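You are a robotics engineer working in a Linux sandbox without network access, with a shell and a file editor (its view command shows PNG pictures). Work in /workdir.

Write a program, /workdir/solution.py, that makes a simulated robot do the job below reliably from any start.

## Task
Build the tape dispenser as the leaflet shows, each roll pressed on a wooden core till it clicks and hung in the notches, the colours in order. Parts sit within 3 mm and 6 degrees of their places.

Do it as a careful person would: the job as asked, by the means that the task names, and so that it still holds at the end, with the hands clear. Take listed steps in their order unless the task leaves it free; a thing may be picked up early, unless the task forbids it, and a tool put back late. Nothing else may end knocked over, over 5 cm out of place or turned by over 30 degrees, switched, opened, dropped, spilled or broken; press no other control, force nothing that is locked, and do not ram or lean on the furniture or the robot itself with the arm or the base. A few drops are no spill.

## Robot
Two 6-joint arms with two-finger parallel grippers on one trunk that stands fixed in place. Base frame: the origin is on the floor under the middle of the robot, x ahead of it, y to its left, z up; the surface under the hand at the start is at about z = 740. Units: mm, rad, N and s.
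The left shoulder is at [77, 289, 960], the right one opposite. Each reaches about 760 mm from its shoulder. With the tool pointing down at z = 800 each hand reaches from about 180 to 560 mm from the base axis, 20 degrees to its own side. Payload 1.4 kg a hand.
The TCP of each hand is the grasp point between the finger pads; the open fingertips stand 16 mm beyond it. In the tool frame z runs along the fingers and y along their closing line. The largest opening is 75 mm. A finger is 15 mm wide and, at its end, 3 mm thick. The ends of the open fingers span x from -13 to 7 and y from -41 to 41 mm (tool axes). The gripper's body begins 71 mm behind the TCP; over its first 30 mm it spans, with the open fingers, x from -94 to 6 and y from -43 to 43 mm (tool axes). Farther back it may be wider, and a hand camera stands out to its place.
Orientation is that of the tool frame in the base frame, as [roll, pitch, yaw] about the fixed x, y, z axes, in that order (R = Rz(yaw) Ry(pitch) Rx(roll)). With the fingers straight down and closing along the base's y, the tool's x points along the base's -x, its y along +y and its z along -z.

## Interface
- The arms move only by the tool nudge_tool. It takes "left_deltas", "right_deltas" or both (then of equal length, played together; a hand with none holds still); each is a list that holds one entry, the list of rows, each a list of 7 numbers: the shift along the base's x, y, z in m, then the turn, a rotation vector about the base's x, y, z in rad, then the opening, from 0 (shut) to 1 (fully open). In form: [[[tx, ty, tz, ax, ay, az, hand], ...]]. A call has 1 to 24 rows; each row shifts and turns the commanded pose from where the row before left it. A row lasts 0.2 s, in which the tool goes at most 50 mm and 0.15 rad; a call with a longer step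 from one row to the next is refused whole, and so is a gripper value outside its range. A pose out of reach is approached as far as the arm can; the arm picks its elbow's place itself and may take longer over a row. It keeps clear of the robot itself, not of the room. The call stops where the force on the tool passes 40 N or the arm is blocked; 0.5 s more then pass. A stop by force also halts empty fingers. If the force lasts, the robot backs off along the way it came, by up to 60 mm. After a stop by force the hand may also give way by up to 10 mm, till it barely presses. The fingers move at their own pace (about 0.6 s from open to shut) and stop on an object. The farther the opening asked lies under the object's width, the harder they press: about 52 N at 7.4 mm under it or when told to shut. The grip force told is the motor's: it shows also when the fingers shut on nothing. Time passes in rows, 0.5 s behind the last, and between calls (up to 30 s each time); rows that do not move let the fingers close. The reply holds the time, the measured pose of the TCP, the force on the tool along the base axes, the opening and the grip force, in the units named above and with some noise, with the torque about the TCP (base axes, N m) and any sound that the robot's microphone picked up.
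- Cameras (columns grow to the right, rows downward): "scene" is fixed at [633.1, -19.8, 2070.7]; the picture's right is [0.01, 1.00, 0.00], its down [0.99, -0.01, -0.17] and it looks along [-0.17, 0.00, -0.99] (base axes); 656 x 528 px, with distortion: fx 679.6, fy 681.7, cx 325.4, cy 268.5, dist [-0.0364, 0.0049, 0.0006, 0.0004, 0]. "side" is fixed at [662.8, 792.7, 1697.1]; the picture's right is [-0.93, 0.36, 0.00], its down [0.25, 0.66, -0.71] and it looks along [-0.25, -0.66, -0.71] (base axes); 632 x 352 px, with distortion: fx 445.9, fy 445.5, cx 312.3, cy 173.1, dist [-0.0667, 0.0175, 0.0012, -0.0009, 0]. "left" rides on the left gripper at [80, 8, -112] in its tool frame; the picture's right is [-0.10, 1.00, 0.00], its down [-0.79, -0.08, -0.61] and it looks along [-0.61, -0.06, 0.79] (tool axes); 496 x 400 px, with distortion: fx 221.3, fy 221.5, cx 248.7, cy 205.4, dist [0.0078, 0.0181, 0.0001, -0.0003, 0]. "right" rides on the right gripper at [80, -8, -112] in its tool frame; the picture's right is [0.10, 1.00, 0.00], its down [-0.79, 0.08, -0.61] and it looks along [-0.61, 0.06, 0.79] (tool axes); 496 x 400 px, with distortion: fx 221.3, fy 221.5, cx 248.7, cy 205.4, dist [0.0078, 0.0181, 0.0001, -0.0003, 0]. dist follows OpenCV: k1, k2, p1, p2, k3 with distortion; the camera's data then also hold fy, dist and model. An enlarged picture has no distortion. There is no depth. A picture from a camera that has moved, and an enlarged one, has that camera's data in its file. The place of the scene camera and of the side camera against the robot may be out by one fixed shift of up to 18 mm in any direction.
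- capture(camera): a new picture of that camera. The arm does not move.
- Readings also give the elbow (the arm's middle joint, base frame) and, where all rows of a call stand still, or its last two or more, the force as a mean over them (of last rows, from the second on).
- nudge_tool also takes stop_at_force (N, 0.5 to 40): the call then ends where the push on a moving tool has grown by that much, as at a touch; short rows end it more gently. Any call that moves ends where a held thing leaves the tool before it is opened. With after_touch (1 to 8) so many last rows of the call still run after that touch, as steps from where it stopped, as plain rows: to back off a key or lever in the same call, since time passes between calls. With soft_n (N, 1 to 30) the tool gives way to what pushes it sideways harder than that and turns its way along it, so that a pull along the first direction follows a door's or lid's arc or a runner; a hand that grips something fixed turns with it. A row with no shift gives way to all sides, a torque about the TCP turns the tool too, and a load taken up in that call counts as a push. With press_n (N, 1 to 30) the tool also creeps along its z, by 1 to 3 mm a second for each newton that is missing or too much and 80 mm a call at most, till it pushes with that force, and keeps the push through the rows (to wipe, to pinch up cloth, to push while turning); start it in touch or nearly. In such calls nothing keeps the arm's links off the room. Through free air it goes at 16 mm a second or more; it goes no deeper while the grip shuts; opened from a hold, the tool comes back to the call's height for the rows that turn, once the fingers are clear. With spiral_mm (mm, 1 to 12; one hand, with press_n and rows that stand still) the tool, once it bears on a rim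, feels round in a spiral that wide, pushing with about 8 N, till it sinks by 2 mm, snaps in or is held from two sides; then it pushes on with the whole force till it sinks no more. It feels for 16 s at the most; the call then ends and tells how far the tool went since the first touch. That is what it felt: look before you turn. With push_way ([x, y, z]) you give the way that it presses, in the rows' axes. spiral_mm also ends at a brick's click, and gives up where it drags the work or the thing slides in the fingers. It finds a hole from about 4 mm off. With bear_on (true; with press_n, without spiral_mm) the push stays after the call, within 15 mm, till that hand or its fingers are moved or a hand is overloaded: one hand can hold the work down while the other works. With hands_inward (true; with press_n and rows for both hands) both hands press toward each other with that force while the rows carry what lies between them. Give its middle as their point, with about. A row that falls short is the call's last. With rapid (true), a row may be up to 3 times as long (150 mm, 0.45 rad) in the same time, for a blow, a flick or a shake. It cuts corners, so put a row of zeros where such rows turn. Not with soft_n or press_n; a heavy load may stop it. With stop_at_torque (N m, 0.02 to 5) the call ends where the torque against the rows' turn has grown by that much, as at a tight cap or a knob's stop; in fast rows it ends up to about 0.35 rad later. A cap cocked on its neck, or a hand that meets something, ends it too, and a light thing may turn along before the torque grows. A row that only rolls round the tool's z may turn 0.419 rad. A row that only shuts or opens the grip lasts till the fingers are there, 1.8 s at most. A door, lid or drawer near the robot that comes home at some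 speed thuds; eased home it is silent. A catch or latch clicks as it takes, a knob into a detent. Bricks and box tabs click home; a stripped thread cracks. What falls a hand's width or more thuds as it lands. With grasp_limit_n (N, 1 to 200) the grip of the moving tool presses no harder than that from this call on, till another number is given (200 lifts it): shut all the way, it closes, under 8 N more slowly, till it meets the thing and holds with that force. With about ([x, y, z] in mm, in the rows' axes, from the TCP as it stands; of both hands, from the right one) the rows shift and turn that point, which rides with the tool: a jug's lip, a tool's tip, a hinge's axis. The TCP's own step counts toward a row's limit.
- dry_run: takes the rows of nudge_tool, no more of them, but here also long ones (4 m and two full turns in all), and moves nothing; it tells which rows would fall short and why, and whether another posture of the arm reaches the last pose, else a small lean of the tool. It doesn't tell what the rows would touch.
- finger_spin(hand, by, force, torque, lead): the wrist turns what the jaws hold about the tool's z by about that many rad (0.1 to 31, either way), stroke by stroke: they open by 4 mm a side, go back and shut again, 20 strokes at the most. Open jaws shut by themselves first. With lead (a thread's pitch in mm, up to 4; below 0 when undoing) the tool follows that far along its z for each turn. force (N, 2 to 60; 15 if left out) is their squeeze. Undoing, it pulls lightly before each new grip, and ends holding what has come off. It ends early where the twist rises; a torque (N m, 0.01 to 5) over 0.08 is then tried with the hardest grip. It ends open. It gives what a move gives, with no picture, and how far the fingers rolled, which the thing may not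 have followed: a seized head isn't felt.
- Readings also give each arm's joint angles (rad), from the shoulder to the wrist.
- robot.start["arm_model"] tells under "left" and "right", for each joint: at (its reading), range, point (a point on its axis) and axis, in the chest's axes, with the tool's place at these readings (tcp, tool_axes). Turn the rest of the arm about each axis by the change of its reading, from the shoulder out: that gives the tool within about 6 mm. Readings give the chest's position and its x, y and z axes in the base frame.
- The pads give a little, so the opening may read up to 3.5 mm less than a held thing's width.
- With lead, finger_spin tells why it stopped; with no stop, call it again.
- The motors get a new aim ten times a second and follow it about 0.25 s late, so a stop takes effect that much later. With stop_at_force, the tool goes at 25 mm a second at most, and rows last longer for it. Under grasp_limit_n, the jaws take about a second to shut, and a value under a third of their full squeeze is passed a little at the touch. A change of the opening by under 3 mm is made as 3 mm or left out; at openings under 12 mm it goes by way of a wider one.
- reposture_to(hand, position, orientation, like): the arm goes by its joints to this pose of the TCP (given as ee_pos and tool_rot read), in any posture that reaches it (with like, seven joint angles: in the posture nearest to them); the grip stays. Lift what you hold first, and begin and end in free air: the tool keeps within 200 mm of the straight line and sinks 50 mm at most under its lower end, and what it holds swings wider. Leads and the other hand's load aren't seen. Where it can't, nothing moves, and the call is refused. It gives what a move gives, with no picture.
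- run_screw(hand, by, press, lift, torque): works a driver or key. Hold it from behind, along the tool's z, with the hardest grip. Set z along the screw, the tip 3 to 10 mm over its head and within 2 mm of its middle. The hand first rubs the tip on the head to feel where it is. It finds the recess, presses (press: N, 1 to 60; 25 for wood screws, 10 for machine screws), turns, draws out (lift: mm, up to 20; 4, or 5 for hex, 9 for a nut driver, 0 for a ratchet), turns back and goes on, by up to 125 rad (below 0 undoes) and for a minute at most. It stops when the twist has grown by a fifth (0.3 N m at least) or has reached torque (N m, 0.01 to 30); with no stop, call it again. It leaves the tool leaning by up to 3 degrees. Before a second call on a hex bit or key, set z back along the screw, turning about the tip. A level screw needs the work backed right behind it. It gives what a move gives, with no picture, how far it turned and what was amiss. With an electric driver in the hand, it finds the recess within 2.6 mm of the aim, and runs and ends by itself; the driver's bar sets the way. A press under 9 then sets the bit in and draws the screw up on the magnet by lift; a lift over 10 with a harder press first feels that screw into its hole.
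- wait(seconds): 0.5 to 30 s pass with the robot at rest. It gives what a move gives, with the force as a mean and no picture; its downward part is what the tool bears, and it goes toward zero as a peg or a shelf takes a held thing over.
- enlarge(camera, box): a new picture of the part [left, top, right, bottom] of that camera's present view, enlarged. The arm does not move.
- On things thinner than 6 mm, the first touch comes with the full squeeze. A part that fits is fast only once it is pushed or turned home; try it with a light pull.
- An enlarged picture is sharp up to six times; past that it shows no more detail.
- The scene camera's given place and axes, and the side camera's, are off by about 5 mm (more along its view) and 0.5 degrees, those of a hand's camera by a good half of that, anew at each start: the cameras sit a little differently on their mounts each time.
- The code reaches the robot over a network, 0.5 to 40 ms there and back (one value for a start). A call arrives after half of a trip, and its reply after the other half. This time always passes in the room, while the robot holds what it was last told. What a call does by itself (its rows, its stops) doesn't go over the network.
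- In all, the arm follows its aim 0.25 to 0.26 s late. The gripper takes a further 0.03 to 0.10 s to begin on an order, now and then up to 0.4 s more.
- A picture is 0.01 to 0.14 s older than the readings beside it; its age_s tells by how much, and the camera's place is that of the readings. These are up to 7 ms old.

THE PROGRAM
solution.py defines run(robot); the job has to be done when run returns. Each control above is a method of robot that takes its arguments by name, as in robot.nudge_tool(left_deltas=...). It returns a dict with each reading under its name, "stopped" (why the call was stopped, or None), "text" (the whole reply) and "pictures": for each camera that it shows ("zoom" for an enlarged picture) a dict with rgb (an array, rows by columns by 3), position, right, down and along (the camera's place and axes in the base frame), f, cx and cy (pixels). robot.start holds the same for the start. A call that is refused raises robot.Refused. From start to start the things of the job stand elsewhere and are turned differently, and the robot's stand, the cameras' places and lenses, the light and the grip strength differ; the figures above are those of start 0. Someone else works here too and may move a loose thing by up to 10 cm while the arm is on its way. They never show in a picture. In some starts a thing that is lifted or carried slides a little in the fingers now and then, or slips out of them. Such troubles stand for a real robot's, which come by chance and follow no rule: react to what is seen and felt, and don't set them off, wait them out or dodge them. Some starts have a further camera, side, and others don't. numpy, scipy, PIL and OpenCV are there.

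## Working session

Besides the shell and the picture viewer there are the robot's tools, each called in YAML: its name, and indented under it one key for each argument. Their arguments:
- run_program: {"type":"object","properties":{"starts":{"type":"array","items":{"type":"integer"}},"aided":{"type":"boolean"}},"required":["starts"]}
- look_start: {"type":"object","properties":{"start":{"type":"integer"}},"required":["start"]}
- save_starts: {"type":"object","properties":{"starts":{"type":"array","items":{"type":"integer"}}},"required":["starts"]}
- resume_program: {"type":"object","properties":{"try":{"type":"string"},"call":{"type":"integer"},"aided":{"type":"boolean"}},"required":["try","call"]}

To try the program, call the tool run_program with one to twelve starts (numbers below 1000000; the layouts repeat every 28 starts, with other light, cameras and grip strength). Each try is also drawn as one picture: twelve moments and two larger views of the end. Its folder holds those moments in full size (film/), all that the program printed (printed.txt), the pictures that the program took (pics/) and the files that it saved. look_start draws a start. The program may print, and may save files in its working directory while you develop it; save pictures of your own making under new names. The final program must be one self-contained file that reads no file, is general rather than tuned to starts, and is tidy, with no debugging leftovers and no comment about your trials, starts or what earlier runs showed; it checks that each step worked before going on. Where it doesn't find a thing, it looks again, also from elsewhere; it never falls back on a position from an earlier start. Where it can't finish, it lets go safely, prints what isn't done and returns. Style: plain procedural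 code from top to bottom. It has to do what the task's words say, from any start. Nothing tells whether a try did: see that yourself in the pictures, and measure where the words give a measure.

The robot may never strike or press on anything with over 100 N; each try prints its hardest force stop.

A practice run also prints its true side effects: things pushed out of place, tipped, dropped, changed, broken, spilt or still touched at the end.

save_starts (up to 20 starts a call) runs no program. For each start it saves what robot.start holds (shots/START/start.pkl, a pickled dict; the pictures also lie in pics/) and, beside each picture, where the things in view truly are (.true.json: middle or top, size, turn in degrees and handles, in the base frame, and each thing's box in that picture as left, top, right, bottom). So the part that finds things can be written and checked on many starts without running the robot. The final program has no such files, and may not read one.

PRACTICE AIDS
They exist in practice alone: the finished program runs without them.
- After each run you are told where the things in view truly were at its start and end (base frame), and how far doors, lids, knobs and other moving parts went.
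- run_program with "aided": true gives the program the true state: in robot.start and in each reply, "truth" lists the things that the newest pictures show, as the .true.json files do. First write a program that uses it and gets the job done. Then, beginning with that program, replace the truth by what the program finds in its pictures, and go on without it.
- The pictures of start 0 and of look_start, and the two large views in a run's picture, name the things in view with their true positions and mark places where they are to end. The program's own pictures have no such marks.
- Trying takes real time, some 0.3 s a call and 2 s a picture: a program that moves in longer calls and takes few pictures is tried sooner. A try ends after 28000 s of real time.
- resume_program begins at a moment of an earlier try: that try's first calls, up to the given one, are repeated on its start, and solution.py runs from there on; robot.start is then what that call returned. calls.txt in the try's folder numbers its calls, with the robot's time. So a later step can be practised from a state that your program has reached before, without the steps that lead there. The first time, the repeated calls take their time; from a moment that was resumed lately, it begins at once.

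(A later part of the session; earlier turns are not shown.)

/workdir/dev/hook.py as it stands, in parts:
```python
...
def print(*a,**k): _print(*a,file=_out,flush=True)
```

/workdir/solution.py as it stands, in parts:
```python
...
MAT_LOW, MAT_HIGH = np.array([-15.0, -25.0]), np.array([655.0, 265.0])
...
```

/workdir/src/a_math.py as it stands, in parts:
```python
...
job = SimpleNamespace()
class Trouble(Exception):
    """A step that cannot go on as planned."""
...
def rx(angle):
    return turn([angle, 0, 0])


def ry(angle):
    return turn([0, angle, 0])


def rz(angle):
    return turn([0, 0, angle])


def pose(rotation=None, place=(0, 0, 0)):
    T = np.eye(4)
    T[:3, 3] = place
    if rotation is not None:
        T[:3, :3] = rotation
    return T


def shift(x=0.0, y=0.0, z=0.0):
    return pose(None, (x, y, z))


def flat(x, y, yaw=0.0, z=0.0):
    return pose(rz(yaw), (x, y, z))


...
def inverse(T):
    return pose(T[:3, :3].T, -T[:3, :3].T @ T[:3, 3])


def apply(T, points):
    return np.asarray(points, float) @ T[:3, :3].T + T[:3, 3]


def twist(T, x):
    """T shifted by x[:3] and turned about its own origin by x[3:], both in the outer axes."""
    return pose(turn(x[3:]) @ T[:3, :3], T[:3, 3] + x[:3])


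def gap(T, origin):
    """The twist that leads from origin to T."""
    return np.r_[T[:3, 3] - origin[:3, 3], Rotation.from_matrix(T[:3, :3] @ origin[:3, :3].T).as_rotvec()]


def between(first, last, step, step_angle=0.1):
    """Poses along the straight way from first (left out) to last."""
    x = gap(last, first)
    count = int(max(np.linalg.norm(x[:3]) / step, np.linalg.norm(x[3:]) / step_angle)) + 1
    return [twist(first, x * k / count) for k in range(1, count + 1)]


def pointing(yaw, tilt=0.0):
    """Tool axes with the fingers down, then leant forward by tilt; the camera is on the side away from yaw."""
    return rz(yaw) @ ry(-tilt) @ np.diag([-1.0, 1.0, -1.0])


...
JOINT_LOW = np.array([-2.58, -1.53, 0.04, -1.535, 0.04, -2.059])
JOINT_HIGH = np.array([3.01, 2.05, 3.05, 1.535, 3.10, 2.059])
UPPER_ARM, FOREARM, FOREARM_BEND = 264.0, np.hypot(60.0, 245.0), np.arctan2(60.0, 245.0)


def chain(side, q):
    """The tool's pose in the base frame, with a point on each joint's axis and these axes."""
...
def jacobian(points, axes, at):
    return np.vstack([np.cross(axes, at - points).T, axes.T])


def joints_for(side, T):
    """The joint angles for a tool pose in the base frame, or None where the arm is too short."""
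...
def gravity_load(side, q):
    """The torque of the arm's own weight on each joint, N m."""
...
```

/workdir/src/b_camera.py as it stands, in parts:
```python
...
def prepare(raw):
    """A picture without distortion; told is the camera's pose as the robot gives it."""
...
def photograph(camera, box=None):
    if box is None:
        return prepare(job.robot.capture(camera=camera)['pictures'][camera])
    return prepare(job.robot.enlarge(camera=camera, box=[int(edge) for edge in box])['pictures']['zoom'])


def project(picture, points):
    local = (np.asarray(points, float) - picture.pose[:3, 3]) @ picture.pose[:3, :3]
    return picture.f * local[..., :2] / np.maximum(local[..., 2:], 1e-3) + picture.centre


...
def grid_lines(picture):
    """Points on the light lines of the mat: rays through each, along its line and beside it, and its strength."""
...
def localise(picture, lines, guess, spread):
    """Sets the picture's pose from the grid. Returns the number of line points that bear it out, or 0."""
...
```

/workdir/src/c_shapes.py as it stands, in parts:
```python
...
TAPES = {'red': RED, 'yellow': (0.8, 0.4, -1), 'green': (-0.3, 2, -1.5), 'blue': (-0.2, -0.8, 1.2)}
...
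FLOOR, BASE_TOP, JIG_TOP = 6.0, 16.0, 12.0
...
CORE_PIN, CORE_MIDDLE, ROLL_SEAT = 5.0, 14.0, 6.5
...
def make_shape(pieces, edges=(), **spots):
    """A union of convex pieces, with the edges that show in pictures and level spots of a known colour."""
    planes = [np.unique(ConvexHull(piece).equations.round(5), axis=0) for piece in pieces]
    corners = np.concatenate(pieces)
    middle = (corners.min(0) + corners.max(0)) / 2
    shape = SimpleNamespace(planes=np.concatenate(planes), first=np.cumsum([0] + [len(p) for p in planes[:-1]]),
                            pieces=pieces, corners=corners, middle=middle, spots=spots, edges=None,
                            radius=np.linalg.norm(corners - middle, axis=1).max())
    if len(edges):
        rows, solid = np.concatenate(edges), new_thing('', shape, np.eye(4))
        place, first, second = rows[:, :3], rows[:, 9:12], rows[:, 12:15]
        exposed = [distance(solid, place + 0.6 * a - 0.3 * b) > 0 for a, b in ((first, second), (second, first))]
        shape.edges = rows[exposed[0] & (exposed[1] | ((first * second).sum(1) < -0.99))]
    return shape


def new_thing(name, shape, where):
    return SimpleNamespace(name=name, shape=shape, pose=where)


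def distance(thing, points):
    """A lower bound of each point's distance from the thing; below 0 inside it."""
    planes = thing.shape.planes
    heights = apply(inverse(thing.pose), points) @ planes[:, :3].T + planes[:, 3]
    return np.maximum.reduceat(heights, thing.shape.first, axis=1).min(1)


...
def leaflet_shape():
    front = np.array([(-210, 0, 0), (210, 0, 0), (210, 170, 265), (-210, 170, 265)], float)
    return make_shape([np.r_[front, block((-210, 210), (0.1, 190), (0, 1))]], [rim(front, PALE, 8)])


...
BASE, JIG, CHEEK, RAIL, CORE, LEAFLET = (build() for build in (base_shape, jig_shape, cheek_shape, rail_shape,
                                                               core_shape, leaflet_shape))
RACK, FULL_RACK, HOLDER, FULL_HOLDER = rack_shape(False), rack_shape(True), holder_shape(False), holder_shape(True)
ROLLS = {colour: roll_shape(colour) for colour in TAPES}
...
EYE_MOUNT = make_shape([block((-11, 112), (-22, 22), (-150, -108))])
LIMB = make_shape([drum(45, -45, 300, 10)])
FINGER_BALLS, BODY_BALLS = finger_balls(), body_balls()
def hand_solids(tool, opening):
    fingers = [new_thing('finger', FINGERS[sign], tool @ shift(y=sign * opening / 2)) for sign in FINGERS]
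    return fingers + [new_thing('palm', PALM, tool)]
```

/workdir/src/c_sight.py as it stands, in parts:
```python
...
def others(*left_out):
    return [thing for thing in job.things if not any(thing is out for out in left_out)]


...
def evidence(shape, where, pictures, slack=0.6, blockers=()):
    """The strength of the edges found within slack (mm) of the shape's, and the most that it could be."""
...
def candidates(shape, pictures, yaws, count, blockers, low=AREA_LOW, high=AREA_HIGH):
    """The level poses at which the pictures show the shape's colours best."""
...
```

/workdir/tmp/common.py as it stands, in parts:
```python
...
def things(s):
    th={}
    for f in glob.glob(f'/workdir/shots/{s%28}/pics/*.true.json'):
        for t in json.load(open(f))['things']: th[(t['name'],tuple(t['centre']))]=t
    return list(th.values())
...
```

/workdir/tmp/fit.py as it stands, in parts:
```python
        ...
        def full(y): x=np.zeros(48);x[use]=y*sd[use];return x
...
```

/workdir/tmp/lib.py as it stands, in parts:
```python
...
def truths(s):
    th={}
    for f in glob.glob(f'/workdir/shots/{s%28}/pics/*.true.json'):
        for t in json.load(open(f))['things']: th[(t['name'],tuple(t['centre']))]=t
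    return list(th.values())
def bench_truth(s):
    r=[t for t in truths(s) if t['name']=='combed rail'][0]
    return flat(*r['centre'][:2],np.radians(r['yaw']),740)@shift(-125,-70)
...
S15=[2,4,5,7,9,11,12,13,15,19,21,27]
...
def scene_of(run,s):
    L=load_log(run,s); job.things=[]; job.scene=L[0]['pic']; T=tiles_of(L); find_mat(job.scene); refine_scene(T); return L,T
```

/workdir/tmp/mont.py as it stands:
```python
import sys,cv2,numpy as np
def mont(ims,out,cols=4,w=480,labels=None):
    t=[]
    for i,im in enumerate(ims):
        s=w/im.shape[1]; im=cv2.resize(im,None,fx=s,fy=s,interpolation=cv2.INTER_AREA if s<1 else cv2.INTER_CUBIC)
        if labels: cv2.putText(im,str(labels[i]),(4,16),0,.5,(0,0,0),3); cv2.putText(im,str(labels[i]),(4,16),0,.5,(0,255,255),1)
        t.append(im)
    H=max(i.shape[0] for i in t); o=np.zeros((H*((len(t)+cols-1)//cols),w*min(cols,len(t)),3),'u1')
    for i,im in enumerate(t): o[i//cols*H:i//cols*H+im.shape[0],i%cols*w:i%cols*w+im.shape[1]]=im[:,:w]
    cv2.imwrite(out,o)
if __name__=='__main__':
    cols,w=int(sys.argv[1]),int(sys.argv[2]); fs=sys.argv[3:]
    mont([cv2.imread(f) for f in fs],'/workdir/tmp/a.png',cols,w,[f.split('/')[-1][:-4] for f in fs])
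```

View /workdir/tmp/a.png

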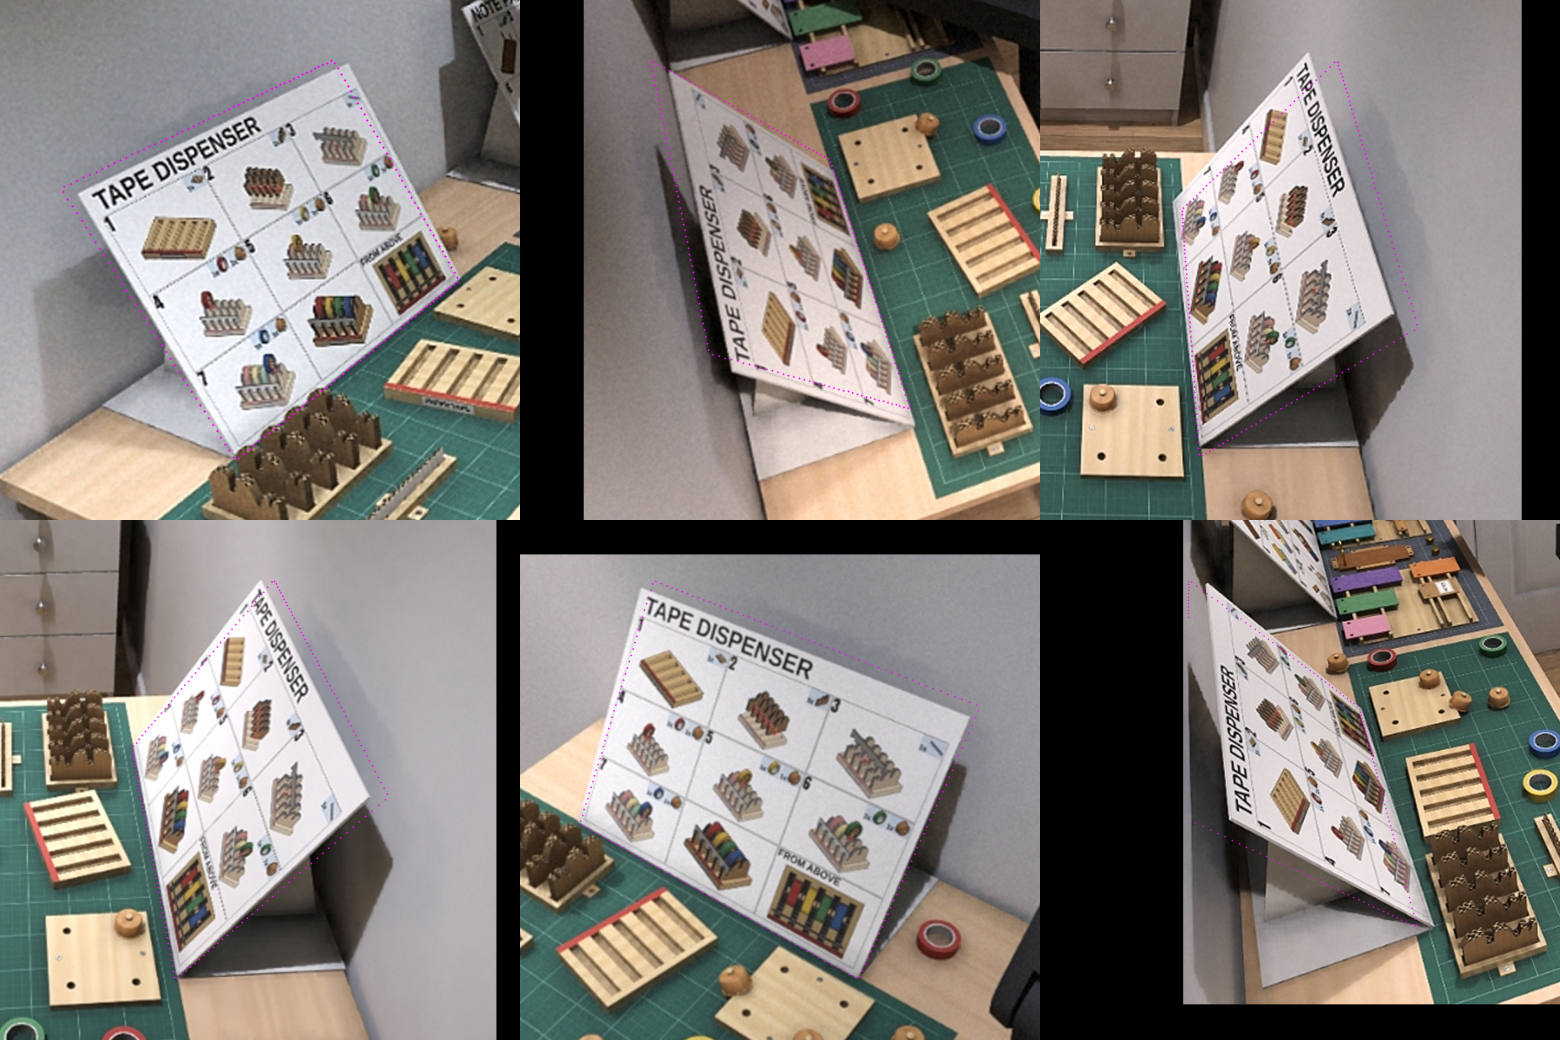

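```bash
cd /workdir; sed -i 's/(210, 170, 265), (-210, 170, 265)/(210, 140, 263), (-210, 140, 263)/' src/c_shapes.py
cat > tmp/t.py <<'E'
exec(open('tmp/lib.py').read())
def core_guesses(where):
    x,y=where[:2,3]; out=[flat(x,y,0,0)]
    jig=[t for t in job.things if t.name=='jig'][0]; gap_=distance(jig,np.array([[x,y,6.]]))[0]
    if gap_<3: out+=[flat(x,y,0,JIG_TOP-CORE_PIN)]
    if gap_<25:
        out+=[shift(x,y,16)@pose(rz(a)@ry(.48))@shift(z=-CORE_MIDDLE) for a in np.arange(0,6.2,np.pi/4)]
    return out
for s in S15:
    L,T=scene_of('015',s); o=[]; t0=time.time(); B=inverse(bench_truth(s))
    best=max((flat(x,y,a) for x in range(150,500,10) for y in(255,265) for a in(-.025,0,.025)),key=lambda w:evidence(LEAFLET,w,[job.scene],6)[0])
    lf=new_thing('leaflet',LEAFLET,best); f=fit(lf,[job.scene]+T,(6,6,.3,.01,.001,.02)); lf.pose=f.pose; job.things.append(lf)
    o.append('leaf %s %.2f'%(gap(f.pose,np.eye(4))[[0,1,3,5]]*(1,1,57,57),f.score))
    for name,shape,yaws in(('rack',FULL_RACK,[0]),('holder',FULL_HOLDER,[0]),('jig',JIG,[0]),('base',BASE,np.radians(np.arange(0,360,5)))):
        C=candidates(shape,T,yaws,2,job.things); F=[]
        for w,c in C:
            f=fit(new_thing(name,shape,w),T,ON_TABLE*5); F.append((f.score,c,f))
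        f=max(F,key=lambda a:a[0]+a[1])[2]; job.things.append(new_thing(name,shape,f.pose))
        if name in('rack','holder'): o.append('%s %s %s'%(name,(gap(f.pose,np.eye(4))[[0,1,5]]*(1,1,57.3)).round(1),' '.join('%.2f/%.2f'%a[:2] for a in F)))
    for col in TAPES:
        tr=apply(B,[t['centre'] for t in truths(s) if col in t['name'] and 'roll' in t['name']][0]); F=[]
        for w,c in candidates(ROLLS[col],T,[0],3,job.things):
            f=fit(new_thing(col,ROLLS[col],w),T,np.array([4,4,.3,.002,.002,1e-4])); F.append((f.score,c,f))
        o.append(col[0]+' '+' '.join('%.2f/%.2f%s'%(a[0],a[1],'*%.1f'%np.linalg.norm(a[2].pose[:2,3]-tr[:2]) if np.linalg.norm(a[2].pose[:2,3]-tr[:2])<10 else '') for a in F))
    print(s,*o,'%.1f'%(time.time()-t0),sep=' | '); t0=time.time(); o=[]
    tr=[(apply(B,t['centre']),t['tilt']) for t in truths(s) if 'core' in t['name']]
    for w,c in candidates(CORE,T,[0],9,job.things):
        F=[]
        for g in core_guesses(w):
            tl=g[2,2]<.99
            F.append(fit(new_thing('core',CORE,g),T,[4,4,1,.15,.15,1e-4] if tl else [4,4,.3,.02,.02,1e-4],shift(*apply(g,(0,0,14)))))
        f=max(F,key=lambda f:f.score); m=apply(f.pose,(0,0,14)); d,tl=min((np.linalg.norm(m-a),b) for a,b in tr)
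        o.append('%.2f/%.2f%s'%(f.score,c,'*%.1f t%d/%d'%(d,np.degrees(np.arccos(f.pose[2,2])),tl) if d<15 else ''))
    print('    cores',*o,'%.1f'%(time.time()-t0),sep=' | ')
E
python tmp/t.py | sed 's/  */ /g; s/\[ /[/g; s/ 0\./ ./g; s/\/0\./\/./g'
```

```text
2 | leaf [316.59 260.37 -1.5 -0.06] .86 | rack [109.5 180.5 -0. ] .80/.82 .59/.76 | holder [125.1 70.3 -0. ] .85/.71 .35/.66 | r .90/.91*0.2 .28/.26 .34/.25 | y .86/.86*0.7 .27/.26 .28/.23 | g .83/.85*0.4 .26/.26 .26/.24 | b .86/.93*0.6 .29/.32 .34/.29 | 3.4
 cores | .80/.88*8.8 t1/0 | .81/.86*9.2 t1/0 | .75/.81*1.4 t0/0 | .28/.70 | .35/.64 | .48/.56*7.2 t35/0 | .82/.51*1.6 t26/28 | .80/.47*7.1 t3/0 | .23/.38 | 3.2
4 | leaf [320.22 264.61 -1.89 -0.35] .84 | rack [109.7 180.2 . ] .67/.70 .52/.66 | holder [125.3 70.6 -0. ] .87/.75 .57/.65 | r .89/.86*0.4 .41/.42 .34/.29 | y .89/.90*0.7 .40/.51 .32/.33 | g .83/.80*0.8 .37/.53 .42/.28 | b .85/.90*0.7 .44/.58 .35/.36 | 4.4
 cores | .84/.88*1.3 t1/0 | .83/.87*2.8 t29/30 | .71/.81*2.7 t1/0 | .83/.69*2.0 t29/30 | .39/.67 | .30/.51 | .41/.45 | .45/.44 | .43/.43 | 2.8
5 | leaf [295.24 263.59 -1.41 -0.78] .86 | rack [109.7 180.2 -0. ] .77/.76 .36/.73 | holder [125.1 70.6 . ] .87/.78 .73/.67 | r .83/.42*0.2 .17/.21 .55/.19 | y .89/.90*1.1 .32/.27 .33/.27 | g .85/.89*0.3 .34/.26 .28/.25 | b .86/.91*1.0 .32/.28 .26/.26 | 4.1
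 cores | .81/.87*6.9 t3/0 | .85/.86*0.8 t1/0 | .84/.84*1.0 t1/0 | .83/.78*2.9 t21/25 | .30/.70 | .33/.68 | .63/.66*4.3 t31/0 | .36/.65 | .38/.61 | 1.7
7 | leaf [325.7 261.79 -1.6 1.28] .86 | rack [109.6 180.3 -0. ] .76/.75 .48/.69 | holder [125.1 70.6 . ] .86/.77 .48/.67 | r .90/.92*1.0 .31/.29 .26/.26 | y .89/.92*0.8 .30/.33 .25/.26 | g .79/.82*0.7 .29/.23 .23/.22 | b .86/.92*1.0 .28/.31 .31/.28 | 3.7
 cores | .44/.88*13.1 t0/0 | .42/.87 | .84/.86*1.1 t1/0 | .73/.78*1.2 t0/0 | .29/.72 | .81/.68*2.3 t5/0 | .27/.64 | .21/.58 | .84/.58*0.9 t0/0 | .9
9 | leaf [325.27 260.9 -1.39 -0.25] .84 | rack [109.7 180.2 -0. ] .77/.77 .51/.72 | holder [125.1 70.6 .1] .86/.78 .67/.67 | r .91/.93*0.5 .38/.30 .34/.26 | y .89/.90*0.4 .34/.32 .35/.28 | g .83/.88*0.4 .25/.25 .28/.21 | b .85/.92*0.8 .37/.34 .32/.29 | 4.1
 cores | .80/.89*9.8 t1/0 | .81/.84*1.6 t0/0 | .84/.83*4.6 t1/0 | .31/.79 | .75/.79*1.8 t0/0 | .29/.66 | .27/.63 | .33/.58 | .29/.56 | 1.2
11 | leaf [287.98 262.03 -1.1 .02] .71 | rack [109.2 180.6 -0. ] .79/.84 .79/.78 | holder [125.1 70.2 -0. ] .85/.70 .68/.62 | r .90/.91*0.7 .35/.23 .39/.22 | y .85/.84*0.2 .29/.26 .29/.21 | g .84/.80*0.3 .40/.23 .36/.22 | b .85/.91*0.5 .33/.33 .31/.29 | 3.9
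 cores | .39/.84 | .81/.84*1.8 t25/29 | .83/.63*0.2 t0/0 | .29/.60 | .32/.56 | .39/.52 | .31/.47 | .84/.42*0.7 t1/0 | .26/.39 | 1.1
12 | leaf [304.95 255.51 -0.63 1.98] .77 | rack [120.1 180.2 -0.1] .59/.78 .52/.72 | holder [124.1 70.3 -0. ] .84/.67 .61/.60 | r .86/.85*1.0 .44/.25 .31/.25 | y .86/.72*0.8 .29/.24 .32/.23 | g .82/.90*0.7 .29/.19 .26/.19 | b .84/.91*0.5 .26/.25 .28/.24 | 3.4
 cores | .74/.77*0.3 t0/0 | .80/.68*0.8 t0/0 | .38/.66*14.4 t0/0 | .79/.57*0.2 t1/0 | .18/.39 | .28/.33 | .30/.33 | .30/.29 | .24/.29 | .9
13 | leaf [314.9 265.05 -0.58 -0.07] .77 | rack [109.8 180.4 .1] .62/.78 .45/.70 | holder [124. 70.3 -0. ] .83/.66 .42/.60 | r .90/.92*0.6 .16/.24 .25/.21 | y .85/.50*0.5 .30/.28 .18/.22 | g .82/.83*0.6 .19/.26 .21/.23 | b .80/.84*0.6 .31/.28 .28/.27 | 3.2
 cores | .73/.76*0.2 t0/0 | .39/.76 | .74/.75*0.3 t0/0 | .80/.72*8.9 t1/0 | .44/.58 | .29/.55*14.6 t0/0 | .30/.54*14.4 t0/0 | .51/.45 | .25/.45 | 1.0
15 | leaf [320.48 264.73 -1.88 -0.32] .82 | rack [109.6 180.2 . ] .62/.70 .48/.66 | holder [125.4 70.6 -0.1] .86/.75 .41/.68 | r .89/.82*0.3 .39/.40 .28/.28 | y .88/.88*0.7 .28/.64 .26/.33 | g .81/.49*1.2 .23/.21 .35/.18 | b .83/.87*0.4 .37/.56 .27/.33 | 3.7
 cores | .85/.91*1.5 t2/0 | .46/.91 | .75/.85*5.3 t26/27 | .83/.85*2.7 t30/30 | .85/.68*1.1 t2/0 | .85/.62*1.0 t2/0 | .71/.49*2.9 t28/30 | .48/.48 | .34/.47 | 2.3
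19 | leaf [313.93 263.07 -0.69 .09] .79 | rack [109.8 180.2 . ] .69/.70 .35/.67 | holder [124.2 70.6 -0.1] .81/.67 .62/.62 | r .87/.90*0.3 .19/.25 .19/.23 | y .88/.86*1.3 .39/.24 .32/.23 | g .40/.27*0.9 .30/.18 .23/.17 | b .86/.92*0.4 .24/.26 .25/.26 | 3.3
 cores | .77/.88*6.0 t3/0 | .84/.87*1.0 t0/0 | .82/.87*0.6 t25/30 | .83/.74*0.3 t0/0 | .51/.56*12.5 t0/0 | .45/.36 | .41/.35 | .36/.34 | .39/.34 | 2.1
21 | leaf [303.05 250.98 -1.06 2.27] .75 | rack [109.3 180.4 -0.1] .75/.80 .40/.75 | holder [125.2 70.1 -0. ] .85/.75 .69/.65 | r .90/.91*0.8 .36/.27 .64/.26 | y .88/.82*0.6 .31/.29 .33/.25 | g .82/.86*0.8 .31/.27 .29/.23 | b .85/.89*0.7 .40/.30 .31/.27 | 3.3
 cores | .84/.89*1.4 t1/0 | .82/.85*1.6 t26/29 | .82/.84*10.5 t1/0 | .76/.78*1.4 t0/0 | .41/.65 | .34/.54 | .81/.53*1.4 t0/0 | .38/.47 | .23/.47 | 1.3
27 | leaf [319.57 264.24 -1.9 -0.08] .69 | rack [109.7 180.1 -0. ] .67/.69 .38/.67 | holder [125.4 70.5 -0. ] .86/.71 .62/.66 | r .49/.25*0.5 .46/.19 .12/.19 | y .68/.63*0.3 .38/.28 .22/.22 | g | b .39/.43*0.9 .32/.24 .32/.19 | 3.2
 cores | .66/.88*1.4 t0/0 | .46/.87 | .83/.86*11.5 t1/0 | .81/.66*0.7 t0/0 | .47/.59*11.8 t14/0 | .66/.49*1.0 t0/0 | .40/.44 | .45/.42 | .36/.42 | 1.3
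```

```bash
cd /workdir; sed -i 's/(210, 140, 263), (-210, 140, 263)/(210, 146, 263), (-210, 146, 263)/' src/c_shapes.py
cat > src/d_arm.py <<'E'
# ---------------------------------------------------------------- the arms: what is read, and what is true

FULL_OPENING = 75.0
JOINT_DOUBT = np.array([1.5, 1.2, 1.5, 2.0, 2.0, 2.0]) * 1e-3
# Per joint: offset of the reading, sag per N m, play under load, play against the last way of turning.
LINK_MEAN = np.r_[np.zeros(6), 0, 0.001, 0.001, 0.006, 0.002, 0, np.zeros(6), -0.003, np.full(5, -0.0007)]
LINK_DOUBT = np.r_[np.full(6, 0.04), 1e-6, 0.002, 0.002, np.full(3, 0.005), 1e-6, np.full(5, 0.002), np.full(6, 0.001)]
STAND_DOUBT, EYE_DOUBT = np.array([15, 15, 6, 0.015, 0.015, 0.02]), np.array([3, 3, 3, 0.005, 0.005, 0.005])
FRICTION = np.array([0.005, 0.013, 0.009, 0.007, 0.007, 0.006])


def new_arm(name, start, bench):
    """An arm as read at the start, with a first guess of where its shoulder and its camera sit."""
    side = 1.0 if name == 'left' else -1.0
    arm = SimpleNamespace(name=name, side=side, motors=None, slack=np.zeros(6), link_fit=LINK_MEAN.copy(),
                          drift=np.zeros(6), views=[], opening=FULL_OPENING, held=None, in_hand=None, heard='',
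                          lag=np.c_[np.zeros(6), FRICTION], lag_doubt=np.eye(2) * (FRICTION[:, None, None] / 2) ** 2,
                          doubt=np.diag(np.r_[LINK_DOUBT, STAND_DOUBT, EYE_DOUBT] ** 2))
    read_arm(arm, start)
    arm.aim, arm.lens = chain(side, arm.motors)[0], prepare(start['pictures'][name])
    arm.shoulder = arm.first_shoulder = inverse(bench) @ shift(60, 300 * side, 960)
    arm.eye = arm.first_eye = inverse(arm.aim) @ arm.lens.told
    return arm


def read_arm(arm, reply):
    """Takes the motors' angles from a reply, sharpened by the finer reading of the tool's place."""
    motors = np.array(reply[arm.name + '_joint angles'], float)[[0, 1, 3, 4, 5, 6]]
    tool, points, axes = chain(arm.side, motors)
    read = pose(Rotation.from_euler('xyz', reply[arm.name + '_tool_rot']).as_matrix(), reply[arm.name + '_ee_pos'])
    weights = np.array([0.01, 0.01, 0.01, 1, 1, 1])
    motors += np.linalg.lstsq(np.r_[jacobian(points, axes, tool[:3, 3]) * weights[:, None], np.eye(6)],
                              np.r_[gap(read, tool) * weights, np.zeros(6)], rcond=None)[0]
    if arm.motors is not None:
        arm.slack = np.clip(arm.slack + (motors - arm.motors) / 0.004, -1, 1)
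    arm.motors, arm.width = motors, reply[arm.name + '_grip_width']


def link_terms(arm, motors, slack):
    load = gravity_load(arm.side, motors)
    return np.array([np.ones(6), load, np.tanh(load / 0.05), slack])


def link_error(arm, terms):
    return (arm.link_fit.reshape(4, 6) * terms).sum(0)


def links_now(arm):
    """The true angles of the links."""
    return arm.motors + link_error(arm, link_terms(arm, arm.motors, arm.slack)) + arm.drift


def stand(arm):
    """The base frame, as far as this arm goes, in the frame of the mat."""
    return arm.shoulder @ shift(-60, -300 * arm.side, -960)


def arm_chain(arm, links):
    frame = stand(arm)
    tool, points, axes = chain(arm.side, links)
    return frame @ tool, apply(frame, points), axes @ frame[:3, :3].T


def tool_now(arm):
    return arm_chain(arm, links_now(arm))[0]


def leeway(arm, links):
    """How far the joints are from their stops, and the elbow from being straight."""
    motors = links - arm.link_fit[:6]
    return min((motors - JOINT_LOW).min(), (JOINT_HIGH - motors).min(), (min(links[2], motors[2]) - STRAIGHT) / 2)


def links_for(arm, tool, margin=0.01):
    """The links' angles for a true pose of the tool, or None where it is out of reach."""
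    links = joints_for(arm.side, inverse(stand(arm)) @ tool)
    return links if links is not None and leeway(arm, links) > margin else None


def camera_model(arm, motors, terms):
    """Where the hand's camera is expected, how that depends on the fitted figures, and the scatter left."""
    tool, points, axes = arm_chain(arm, motors + link_error(arm, terms))
    camera = tool @ arm.eye
    by_joint, by_shoulder = jacobian(points, axes, camera[:3, 3]), np.eye(6)
    by_shoulder[:3, 3:] = np.cross(np.eye(3), camera[:3, 3] - arm.shoulder[:3, 3]).T
    J = np.hstack([np.tile(by_joint, 4) * terms.ravel(), by_shoulder, np.kron(np.eye(2), tool[:3, :3])])
    return camera, J, by_joint * JOINT_DOUBT ** 2 @ by_joint.T + np.diag([0.3] * 3 + [0.001] * 3) ** 2


def calibrate(arm):
    """Fits the joints' errors and the places of shoulder and camera to all views of the grid so far."""
    prior = np.r_[LINK_DOUBT, STAND_DOUBT, EYE_DOUBT] ** -2.0
    for round_number in range(4 if len(arm.views) < 12 else 1):
        off = np.r_[arm.link_fit - LINK_MEAN, gap(arm.shoulder, arm.first_shoulder), gap(arm.eye, arm.first_eye)]
        H, pull = np.diag(prior), -prior * off
        for view in arm.views:
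            camera, J, scatter = camera_model(arm, view.motors, view.terms)
            error, weight = gap(view.camera, camera), np.linalg.inv(scatter)
            if round_number > 1 or len(arm.views) >= 12:
                weight /= 1 + error @ weight @ error / 40
            H, pull = H + J.T @ weight @ J, pull + J.T @ weight @ error
        arm.doubt = np.linalg.inv(H)
        step = arm.doubt @ pull
        arm.link_fit = arm.link_fit + step[:24]
        arm.shoulder, arm.eye = twist(arm.shoulder, step[24:30]), twist(arm.eye, step[30:])


def sight(arm, points=None, loaded=False):
    """A picture of the hand's camera, enlarged around the points; the grid in it corrects the arm's pose.

    loaded: the hand bears on something, so the picture is of no use for calibrating.
    """
    terms = link_terms(arm, arm.motors, arm.slack)
    guess, J, scatter = camera_model(arm, arm.motors, terms)
    box, arm.lens.pose = None, guess
    if points is not None:
        pixels = np.clip(project(arm.lens, points), 0, arm.lens.size)
        half = np.clip(np.max(np.ptp(pixels, axis=0) / arm.lens.size) / 2 + 0.06, 0.3, 0.5) * arm.lens.size
        middle = np.clip((pixels.min(0) + pixels.max(0)) / 2, half, arm.lens.size - half)
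        box = np.r_[middle - half, middle + half]
    picture = photograph(arm.name, box)
    picture.hand = hand_solids(guess @ inverse(arm.eye), arm.width)
    picture.support = localise(picture, grid_lines(picture), guess, J @ arm.doubt @ J.T + scatter * (9 if loaded else 1))
    if picture.support > 300 and not loaded:
        arm.views = [view for view in arm.views if np.abs(view.motors - arm.motors).max() > 0.1
                     or view.terms[3, 0] * terms[3, 0] < 0][-50:]
        arm.views.append(SimpleNamespace(motors=arm.motors, terms=terms, camera=picture.pose))
        calibrate(arm)
    if picture.support:
        tool, joints, axes = arm_chain(arm, arm.motors + link_error(arm, terms))
        weights = np.array([1, 1, 1, 200, 200, 200])
        by_joint = jacobian(joints, axes, tool[:3, 3]) * weights[:, None]
        error = gap(picture.pose @ inverse(arm.eye), tool) * weights
        arm.drift = np.linalg.solve(by_joint.T @ by_joint + 100 * np.eye(6), by_joint.T @ error)
    else:
        picture.pose = tool_now(arm) @ arm.eye
    picture.tool = picture.pose @ inverse(arm.eye)
    picture.hand = hand_solids(picture.tool, arm.width) + arm_solids(partner(arm))
    if arm.held:
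        arm.held.pose = picture.tool @ arm.in_hand
    return picture


def partner(arm):
    return job.arms[arm is job.arms[0]]


# ---------------------------------------------------------------- moving

STILL = np.array([0.5, 0.6, 0.8, 1.3, 1.8, 3.0]) * 1e-3
STIFFNESS = np.array([80.0, 80.0, 80.0, 40.0, 10.0, 10.0])
LAG_SCATTER = np.array([1.5, 2.0, 3.0, 3.0, 2.0, 2.0]) * 1e-3


def send(arm, aims):
    """Plays commanded poses as rows. Returns why the robot stopped, or None."""
    rows, last = [], arm.aim
    for aim in aims:
        for step in between(last, aim, 48, 0.14):
            x = gap(step, last)
            rows.append([*(x[:3] / 1000).tolist(), *x[3:].tolist(), float(arm.opening / FULL_OPENING)])
            last = step
    arm.heard, stopped = '', None
    for first in range(0, len(rows), 24):
        if not stopped:
            reply = job.robot.nudge_tool(**{arm.name + '_deltas': [rows[first:first + 24]]})
            read_arm(arm, reply)
            arm.heard, stopped = arm.heard + reply['text'], reply['stopped']
    arm.aim = chain(arm.side, arm.motors)[0] if stopped else last
    if arm.held:
        arm.held.pose = tool_now(arm) @ arm.in_hand
    return stopped


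def follow(arm, path, learn=True, push=0.0):
    """Leads the links along a list of angles, commanding each motor ahead by its friction and its play.

    push is the torque that each joint is to give besides, at the path's end.
    """
    links, motors, slack, moving, aims = links_now(arm), arm.motors, arm.slack, np.zeros(6), []
    first = links
    for goal, torque in zip(path, push * np.ones((len(path), 6))):
        way = np.sign(goal - links) * (np.abs(goal - links) > STILL)
        links, slack, moving = np.where(way, goal, links), np.where(way, way, slack), np.where(way, way, moving)
        wanted = links - arm.drift - link_error(arm, link_terms(arm, links - arm.link_fit[:6], slack))
        motors = np.where(moving, wanted, motors)
        aims.append(np.clip(motors + arm.lag[:, 0] + moving * arm.lag[:, 1] + torque / STIFFNESS, JOINT_LOW, JOINT_HIGH))
        aims[-1][2] = max(aims[-1][2], STRAIGHT - 0.05)
    stopped = send(arm, [chain(arm.side, aim)[0] for aim in aims])
    change = np.minimum(np.linalg.norm((links - first)[1:]), 1.0)
    arm.lag_doubt = arm.lag_doubt + np.diag([0.1, 0.04]) * FRICTION[:, None, None] ** 2 * (change + 0.02)
    if learn and not stopped:
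        for joint in np.nonzero(moving)[0]:
            row, doubt = np.array([1, moving[joint]]), arm.lag_doubt[joint]
            gain = doubt @ row / (row @ doubt @ row + LAG_SCATTER[joint] ** 2)
            arm.lag[joint] += gain * np.clip(motors[joint] - arm.motors[joint], -0.012, 0.012)
            arm.lag_doubt[joint] = doubt - np.outer(gain, row @ doubt)
        arm.lag[:, 1] = np.clip(arm.lag[:, 1], 0.3 * FRICTION, 2.5 * FRICTION)
    return stopped


def straight_path(arm, goal, step):
    """Link angles along a straight line to a true pose of the tool; the last 4 mm go slowly."""
    start = tool_now(arm)
    x = gap(goal, start)
    length = max(np.linalg.norm(x[:3]), 150 * np.linalg.norm(x[3:]), 1e-6)
    left = [length - way for way in np.arange(step, length - 4, step)] + [min(length, 4) * k for k in (0.9, 0.6, 0.4, 0.2, 0.1, 0)]
    path = [links_for(arm, twist(start, x * (1 - rest / length)), -0.03) for rest in left]
    if any(links is None for links in path):
        raise Trouble(f'the {arm.name} hand cannot reach its goal')
    return path


def glide(arm, goal, step=10.0, learn=True):
    return follow(arm, straight_path(arm, goal, step), learn)


def settle(arm, goal, point, tolerance, tries=4):
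    """Nudges the tool till a point of it is read within the tolerance (along the goal's own axes) of its place."""
    for _ in range(tries):
        x = gap(inverse(goal) @ tool_now(arm) @ shift(*point), shift(*point))
        if np.linalg.norm(x[:3] / tolerance) < 1 and np.linalg.norm(x[3:]) < 0.015:
            break
        glide(arm, goal)


def set_opening(arm, opening):
    """Moves the fingers, with the motors of the arm relieved."""
    arm.opening = float(np.clip(opening, 0, FULL_OPENING))
    return send(arm, [chain(arm.side, arm.motors + arm.lag[:, 0])[0]] * 2)


# ---------------------------------------------------------------- keeping clear

def hand_balls(opening):
    fingers = FINGER_BALLS + (0, opening / 2, 0, 0)
    return np.r_[fingers, fingers * (1, -1, 1, 1), BODY_BALLS]


def arm_solids(arm, links=None, opening=None):
    """The hand and the arm as things to keep clear of."""
    tool, joints, axes = arm_chain(arm, links_now(arm) if links is None else links)
    solids = hand_solids(tool, arm.width if opening is None else opening) + [new_thing('camera', EYE_MOUNT, tool)]
    for start, end in (joints[1:3], joints[2:4]):
        along = (end - start) / np.linalg.norm(end - start)
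        solids.append(new_thing('arm', LIMB, pose(np.c_[axes[1], np.cross(along, axes[1]), along], start)))
    return solids


def room_for(points, radii, things):
    """The least gap between balls and the things, or the table."""
    least, middle = (points[:, 2] - radii).min(), points.mean(0)
    reach = (np.linalg.norm(points - middle, axis=1) + radii).max()
    for thing in things:
        centre = apply(thing.pose, thing.shape.middle)
        if np.linalg.norm(centre - middle) < reach + thing.shape.radius + 30:
            near = np.linalg.norm(points - centre, axis=1) - radii < thing.shape.radius + min(least, 60)
            if near.any():
                least = min(least, (distance(thing, points[near]) - radii[near]).min())
    return least


def clearance(arm, links, opening, things, load=None, floor=0.0):
    """The least gap between hand or arm and the things; load is points carried, in the tool's frame."""
    tool, joints, _ = arm_chain(arm, links)
    balls = hand_balls(opening)
    if load is not None:
        balls = np.r_[balls, np.c_[load, np.full(len(load), 2.0)]]
    points = apply(tool, balls[:, :3])
    limb = np.r_[np.linspace(joints[2], joints[3], 6), joints[4:5]]
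    return min(room_for(points, balls[:, 3], things), room_for(limb, np.full(len(limb), 48.0), things),
               (points[:, 2] - balls[:, 3]).min() - floor)


def sweep(first, last):
    count = int(np.max(np.abs(last - first) * (18, 18, 16, 12, 11, 9))) + 1
    return [first + (last - first) * k / count for k in range(1, count + 1)]


def raised(arm, links, lift):
    """The same pose of the tool, higher up, and as much nearer or farther as the arm needs."""
    tool = arm_chain(arm, links)[0]
    outward = tool[:2, 3] - arm.shoulder[:2, 3]
    for back in (0, 20, 40, -30, 70, -60, 100):
        higher = links_for(arm, shift(*(-back * outward / np.linalg.norm(outward)), lift) @ tool)
        if higher is not None:
            return higher
    return links


def route(arm, goal):
    """A list of link angles that leads to goal above all loose things, or None."""
    start, things = links_now(arm), others(arm.held) + arm_solids(partner(arm))
    load = apply(arm.in_hand, arm.held.shape.skin) if arm.held else None
    opening = max(arm.width, arm.opening)
    ends = [clearance(arm, links, opening, things, load, 35) for links in (start, goal)]
    high = np.array([0, -0.1, 1.65, 1.45, np.pi / 2, 0])
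    vias = [[]] + [[raised(arm, start, a), raised(arm, goal, b)]
                   for a, b in ((30, 30), (60, 0), (0, 60), (70, 70), (130, 50), (50, 130), (140, 140))]
    vias += [[raised(arm, start, lift), high + start * (1, 0, 0, 0, 0, 0), high + goal * (1, 0, 0, 0, 0, 0),
              raised(arm, goal, lift)] for lift in (40, 100)]
    rng = np.random.default_rng(0)
    vias += [[np.clip((start + goal) / 2 + rng.normal(0, 0.4, 6), JOINT_LOW + 0.3, JOINT_HIGH - 0.3)] for _ in range(60)]
    for via in vias:
        stops = [start, *via, goal]
        path = [links for a, b in zip(stops, stops[1:]) for links in sweep(a, b)]
        if all(clearance(arm, links, opening, things, load, 35)
               > min(14, ends[0] - 2 + 3 * k, ends[1] - 2 + 3 * (len(path) - 1 - k)) for k, links in enumerate(path)):
            return path
    return None


def travel(arm, goal):
    """Takes the arm through free air to the given link angles."""
    for _ in range(3):
        path = route(arm, goal)
        if path is None:
            raise Trouble(f'the {arm.name} arm finds no free way')
        arm.drift = np.zeros(6)
        start = links_now(arm)
        last = path[-1] - [start, *path][-2]
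        stopped = follow(arm, [start + (path[0] - start) * 0.35, *path[:-1], *(path[-1] - last * k for k in (0.3, 0.08, 0))])
        if not stopped and np.abs(links_now(arm) - goal).max() < 0.06:
            return
    raise Trouble(f'the {arm.name} arm is held up on its way')


def park(arm):
    """Folds the arm away to its own side, out of the other's way and the scene camera's view."""
    goal = np.array([-1.0, -0.3, 1.6, 1.45, np.pi / 2, 0.0]) + arm.link_fit[:6]
    if np.abs(links_now(arm) - goal).max() > 0.1:
        travel(arm, goal)


def survey(arm):
    """Looks at the grid from varied postures till the arm is calibrated. Returns the pictures."""
    rng, postures, pictures = np.random.default_rng(1), [], []
    for _ in range(3000):
        place = rng.uniform((0, -20, 120), (640, 170, 180))
        outward = np.arctan2(*(place - arm.shoulder[:3, 3])[1::-1])
        lean = pointing(outward + rng.uniform(-1.6, 1.6), rng.uniform(-0.5, 0.3)) @ rx(rng.uniform(-0.35, 0.35))
        camera, links = pose(lean, place) @ arm.eye, links_for(arm, pose(lean, place), 0.12)
        centre = camera[:2, 3] - camera[:2, 2] * camera[2, 3] / camera[2, 2]
        if links is not None and np.all((centre > MAT_LOW + 70) & (centre < MAT_HIGH - 70)) \
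                and clearance(arm, links, FULL_OPENING, job.things) > 50:
            postures.append(links)
        if len(postures) == 60:
            break
    visited = []
    while postures and len(arm.views) < 8 and len(visited) < 14:
        novelty = [min((np.linalg.norm(links - old) for old in visited), default=-np.linalg.norm(links[4:] - (1.57, 0)))
                   for links in postures]
        visited.append(postures.pop(int(np.argmax(novelty))))
        travel(arm, visited[-1])
        pictures.append(sight(arm))
    if len(arm.views) < 4:
        raise Trouble(f'the {arm.name} hand does not find the grid')
    return [picture for picture in pictures if picture.support]


E
python - <<'E'
s=open('/workdir/src/a_math.py').read()
s=s.replace("np.arctan2(60.0, 245.0)\n","np.arctan2(60.0, 245.0)\nSTRAIGHT = FOREARM_BEND + 0.12\n")
open('/workdir/src/a_math.py','w').write(s)
s=open('/workdir/src/c_shapes.py').read()
s=s.replace("""        shape.edges = rows[exposed[0] & (exposed[1] | ((first * second).sum(1) < -0.99))]
""","""        shape.edges = rows[exposed[0] & (exposed[1] | ((first * second).sum(1) < -0.99))]
        shape.skin = shape.edges[np.unique(np.round(shape.edges[:, :3] / 7), axis=0, return_index=True)[1], :3]
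""")
open('/workdir/src/c_shapes.py','w').write(s)
E
python - <<'E'
import pickle,glob,numpy as np
for r in ('010','011','013','014'):
    try:
        L=pickle.load(open(glob.glob(f'/workdir/runs/{r}*/log.pkl')[0],'rb')); print(r,type(L),len(L),{k:type(v).__name__ for k,v in L[-1].items()} if isinstance(L,list) else list(L))
    except Exception as e: print(r,e)
E
grep -n "rgb\|text" /workdir/dev/x_rig.py | head
```

```text
010 'tuple' object has no attribute 'items'
011 <class 'list'> 18 {'kind': 'str', 'pic': 'SimpleNamespace', 'cam': 'str', 'eye': 'ndarray', 'width': 'float', 'held': 'NoneType', 'in_hand': 'NoneType', 'things': 'list'}
013 <class 'list'> 330 {'kind': 'str', 'p': 'tuple', 'm': 'ndarray', 'aim': 'ndarray', 'got': 'ndarray', 'n': 'int', 'big': 'bool', 'load': 'ndarray'}
014 <class 'list'> 154 {'kind': 'str', 'tag': 'str', 'k': 'int', 'got': 'ndarray', 'aim': 'ndarray', 'F': 'ndarray'}
```

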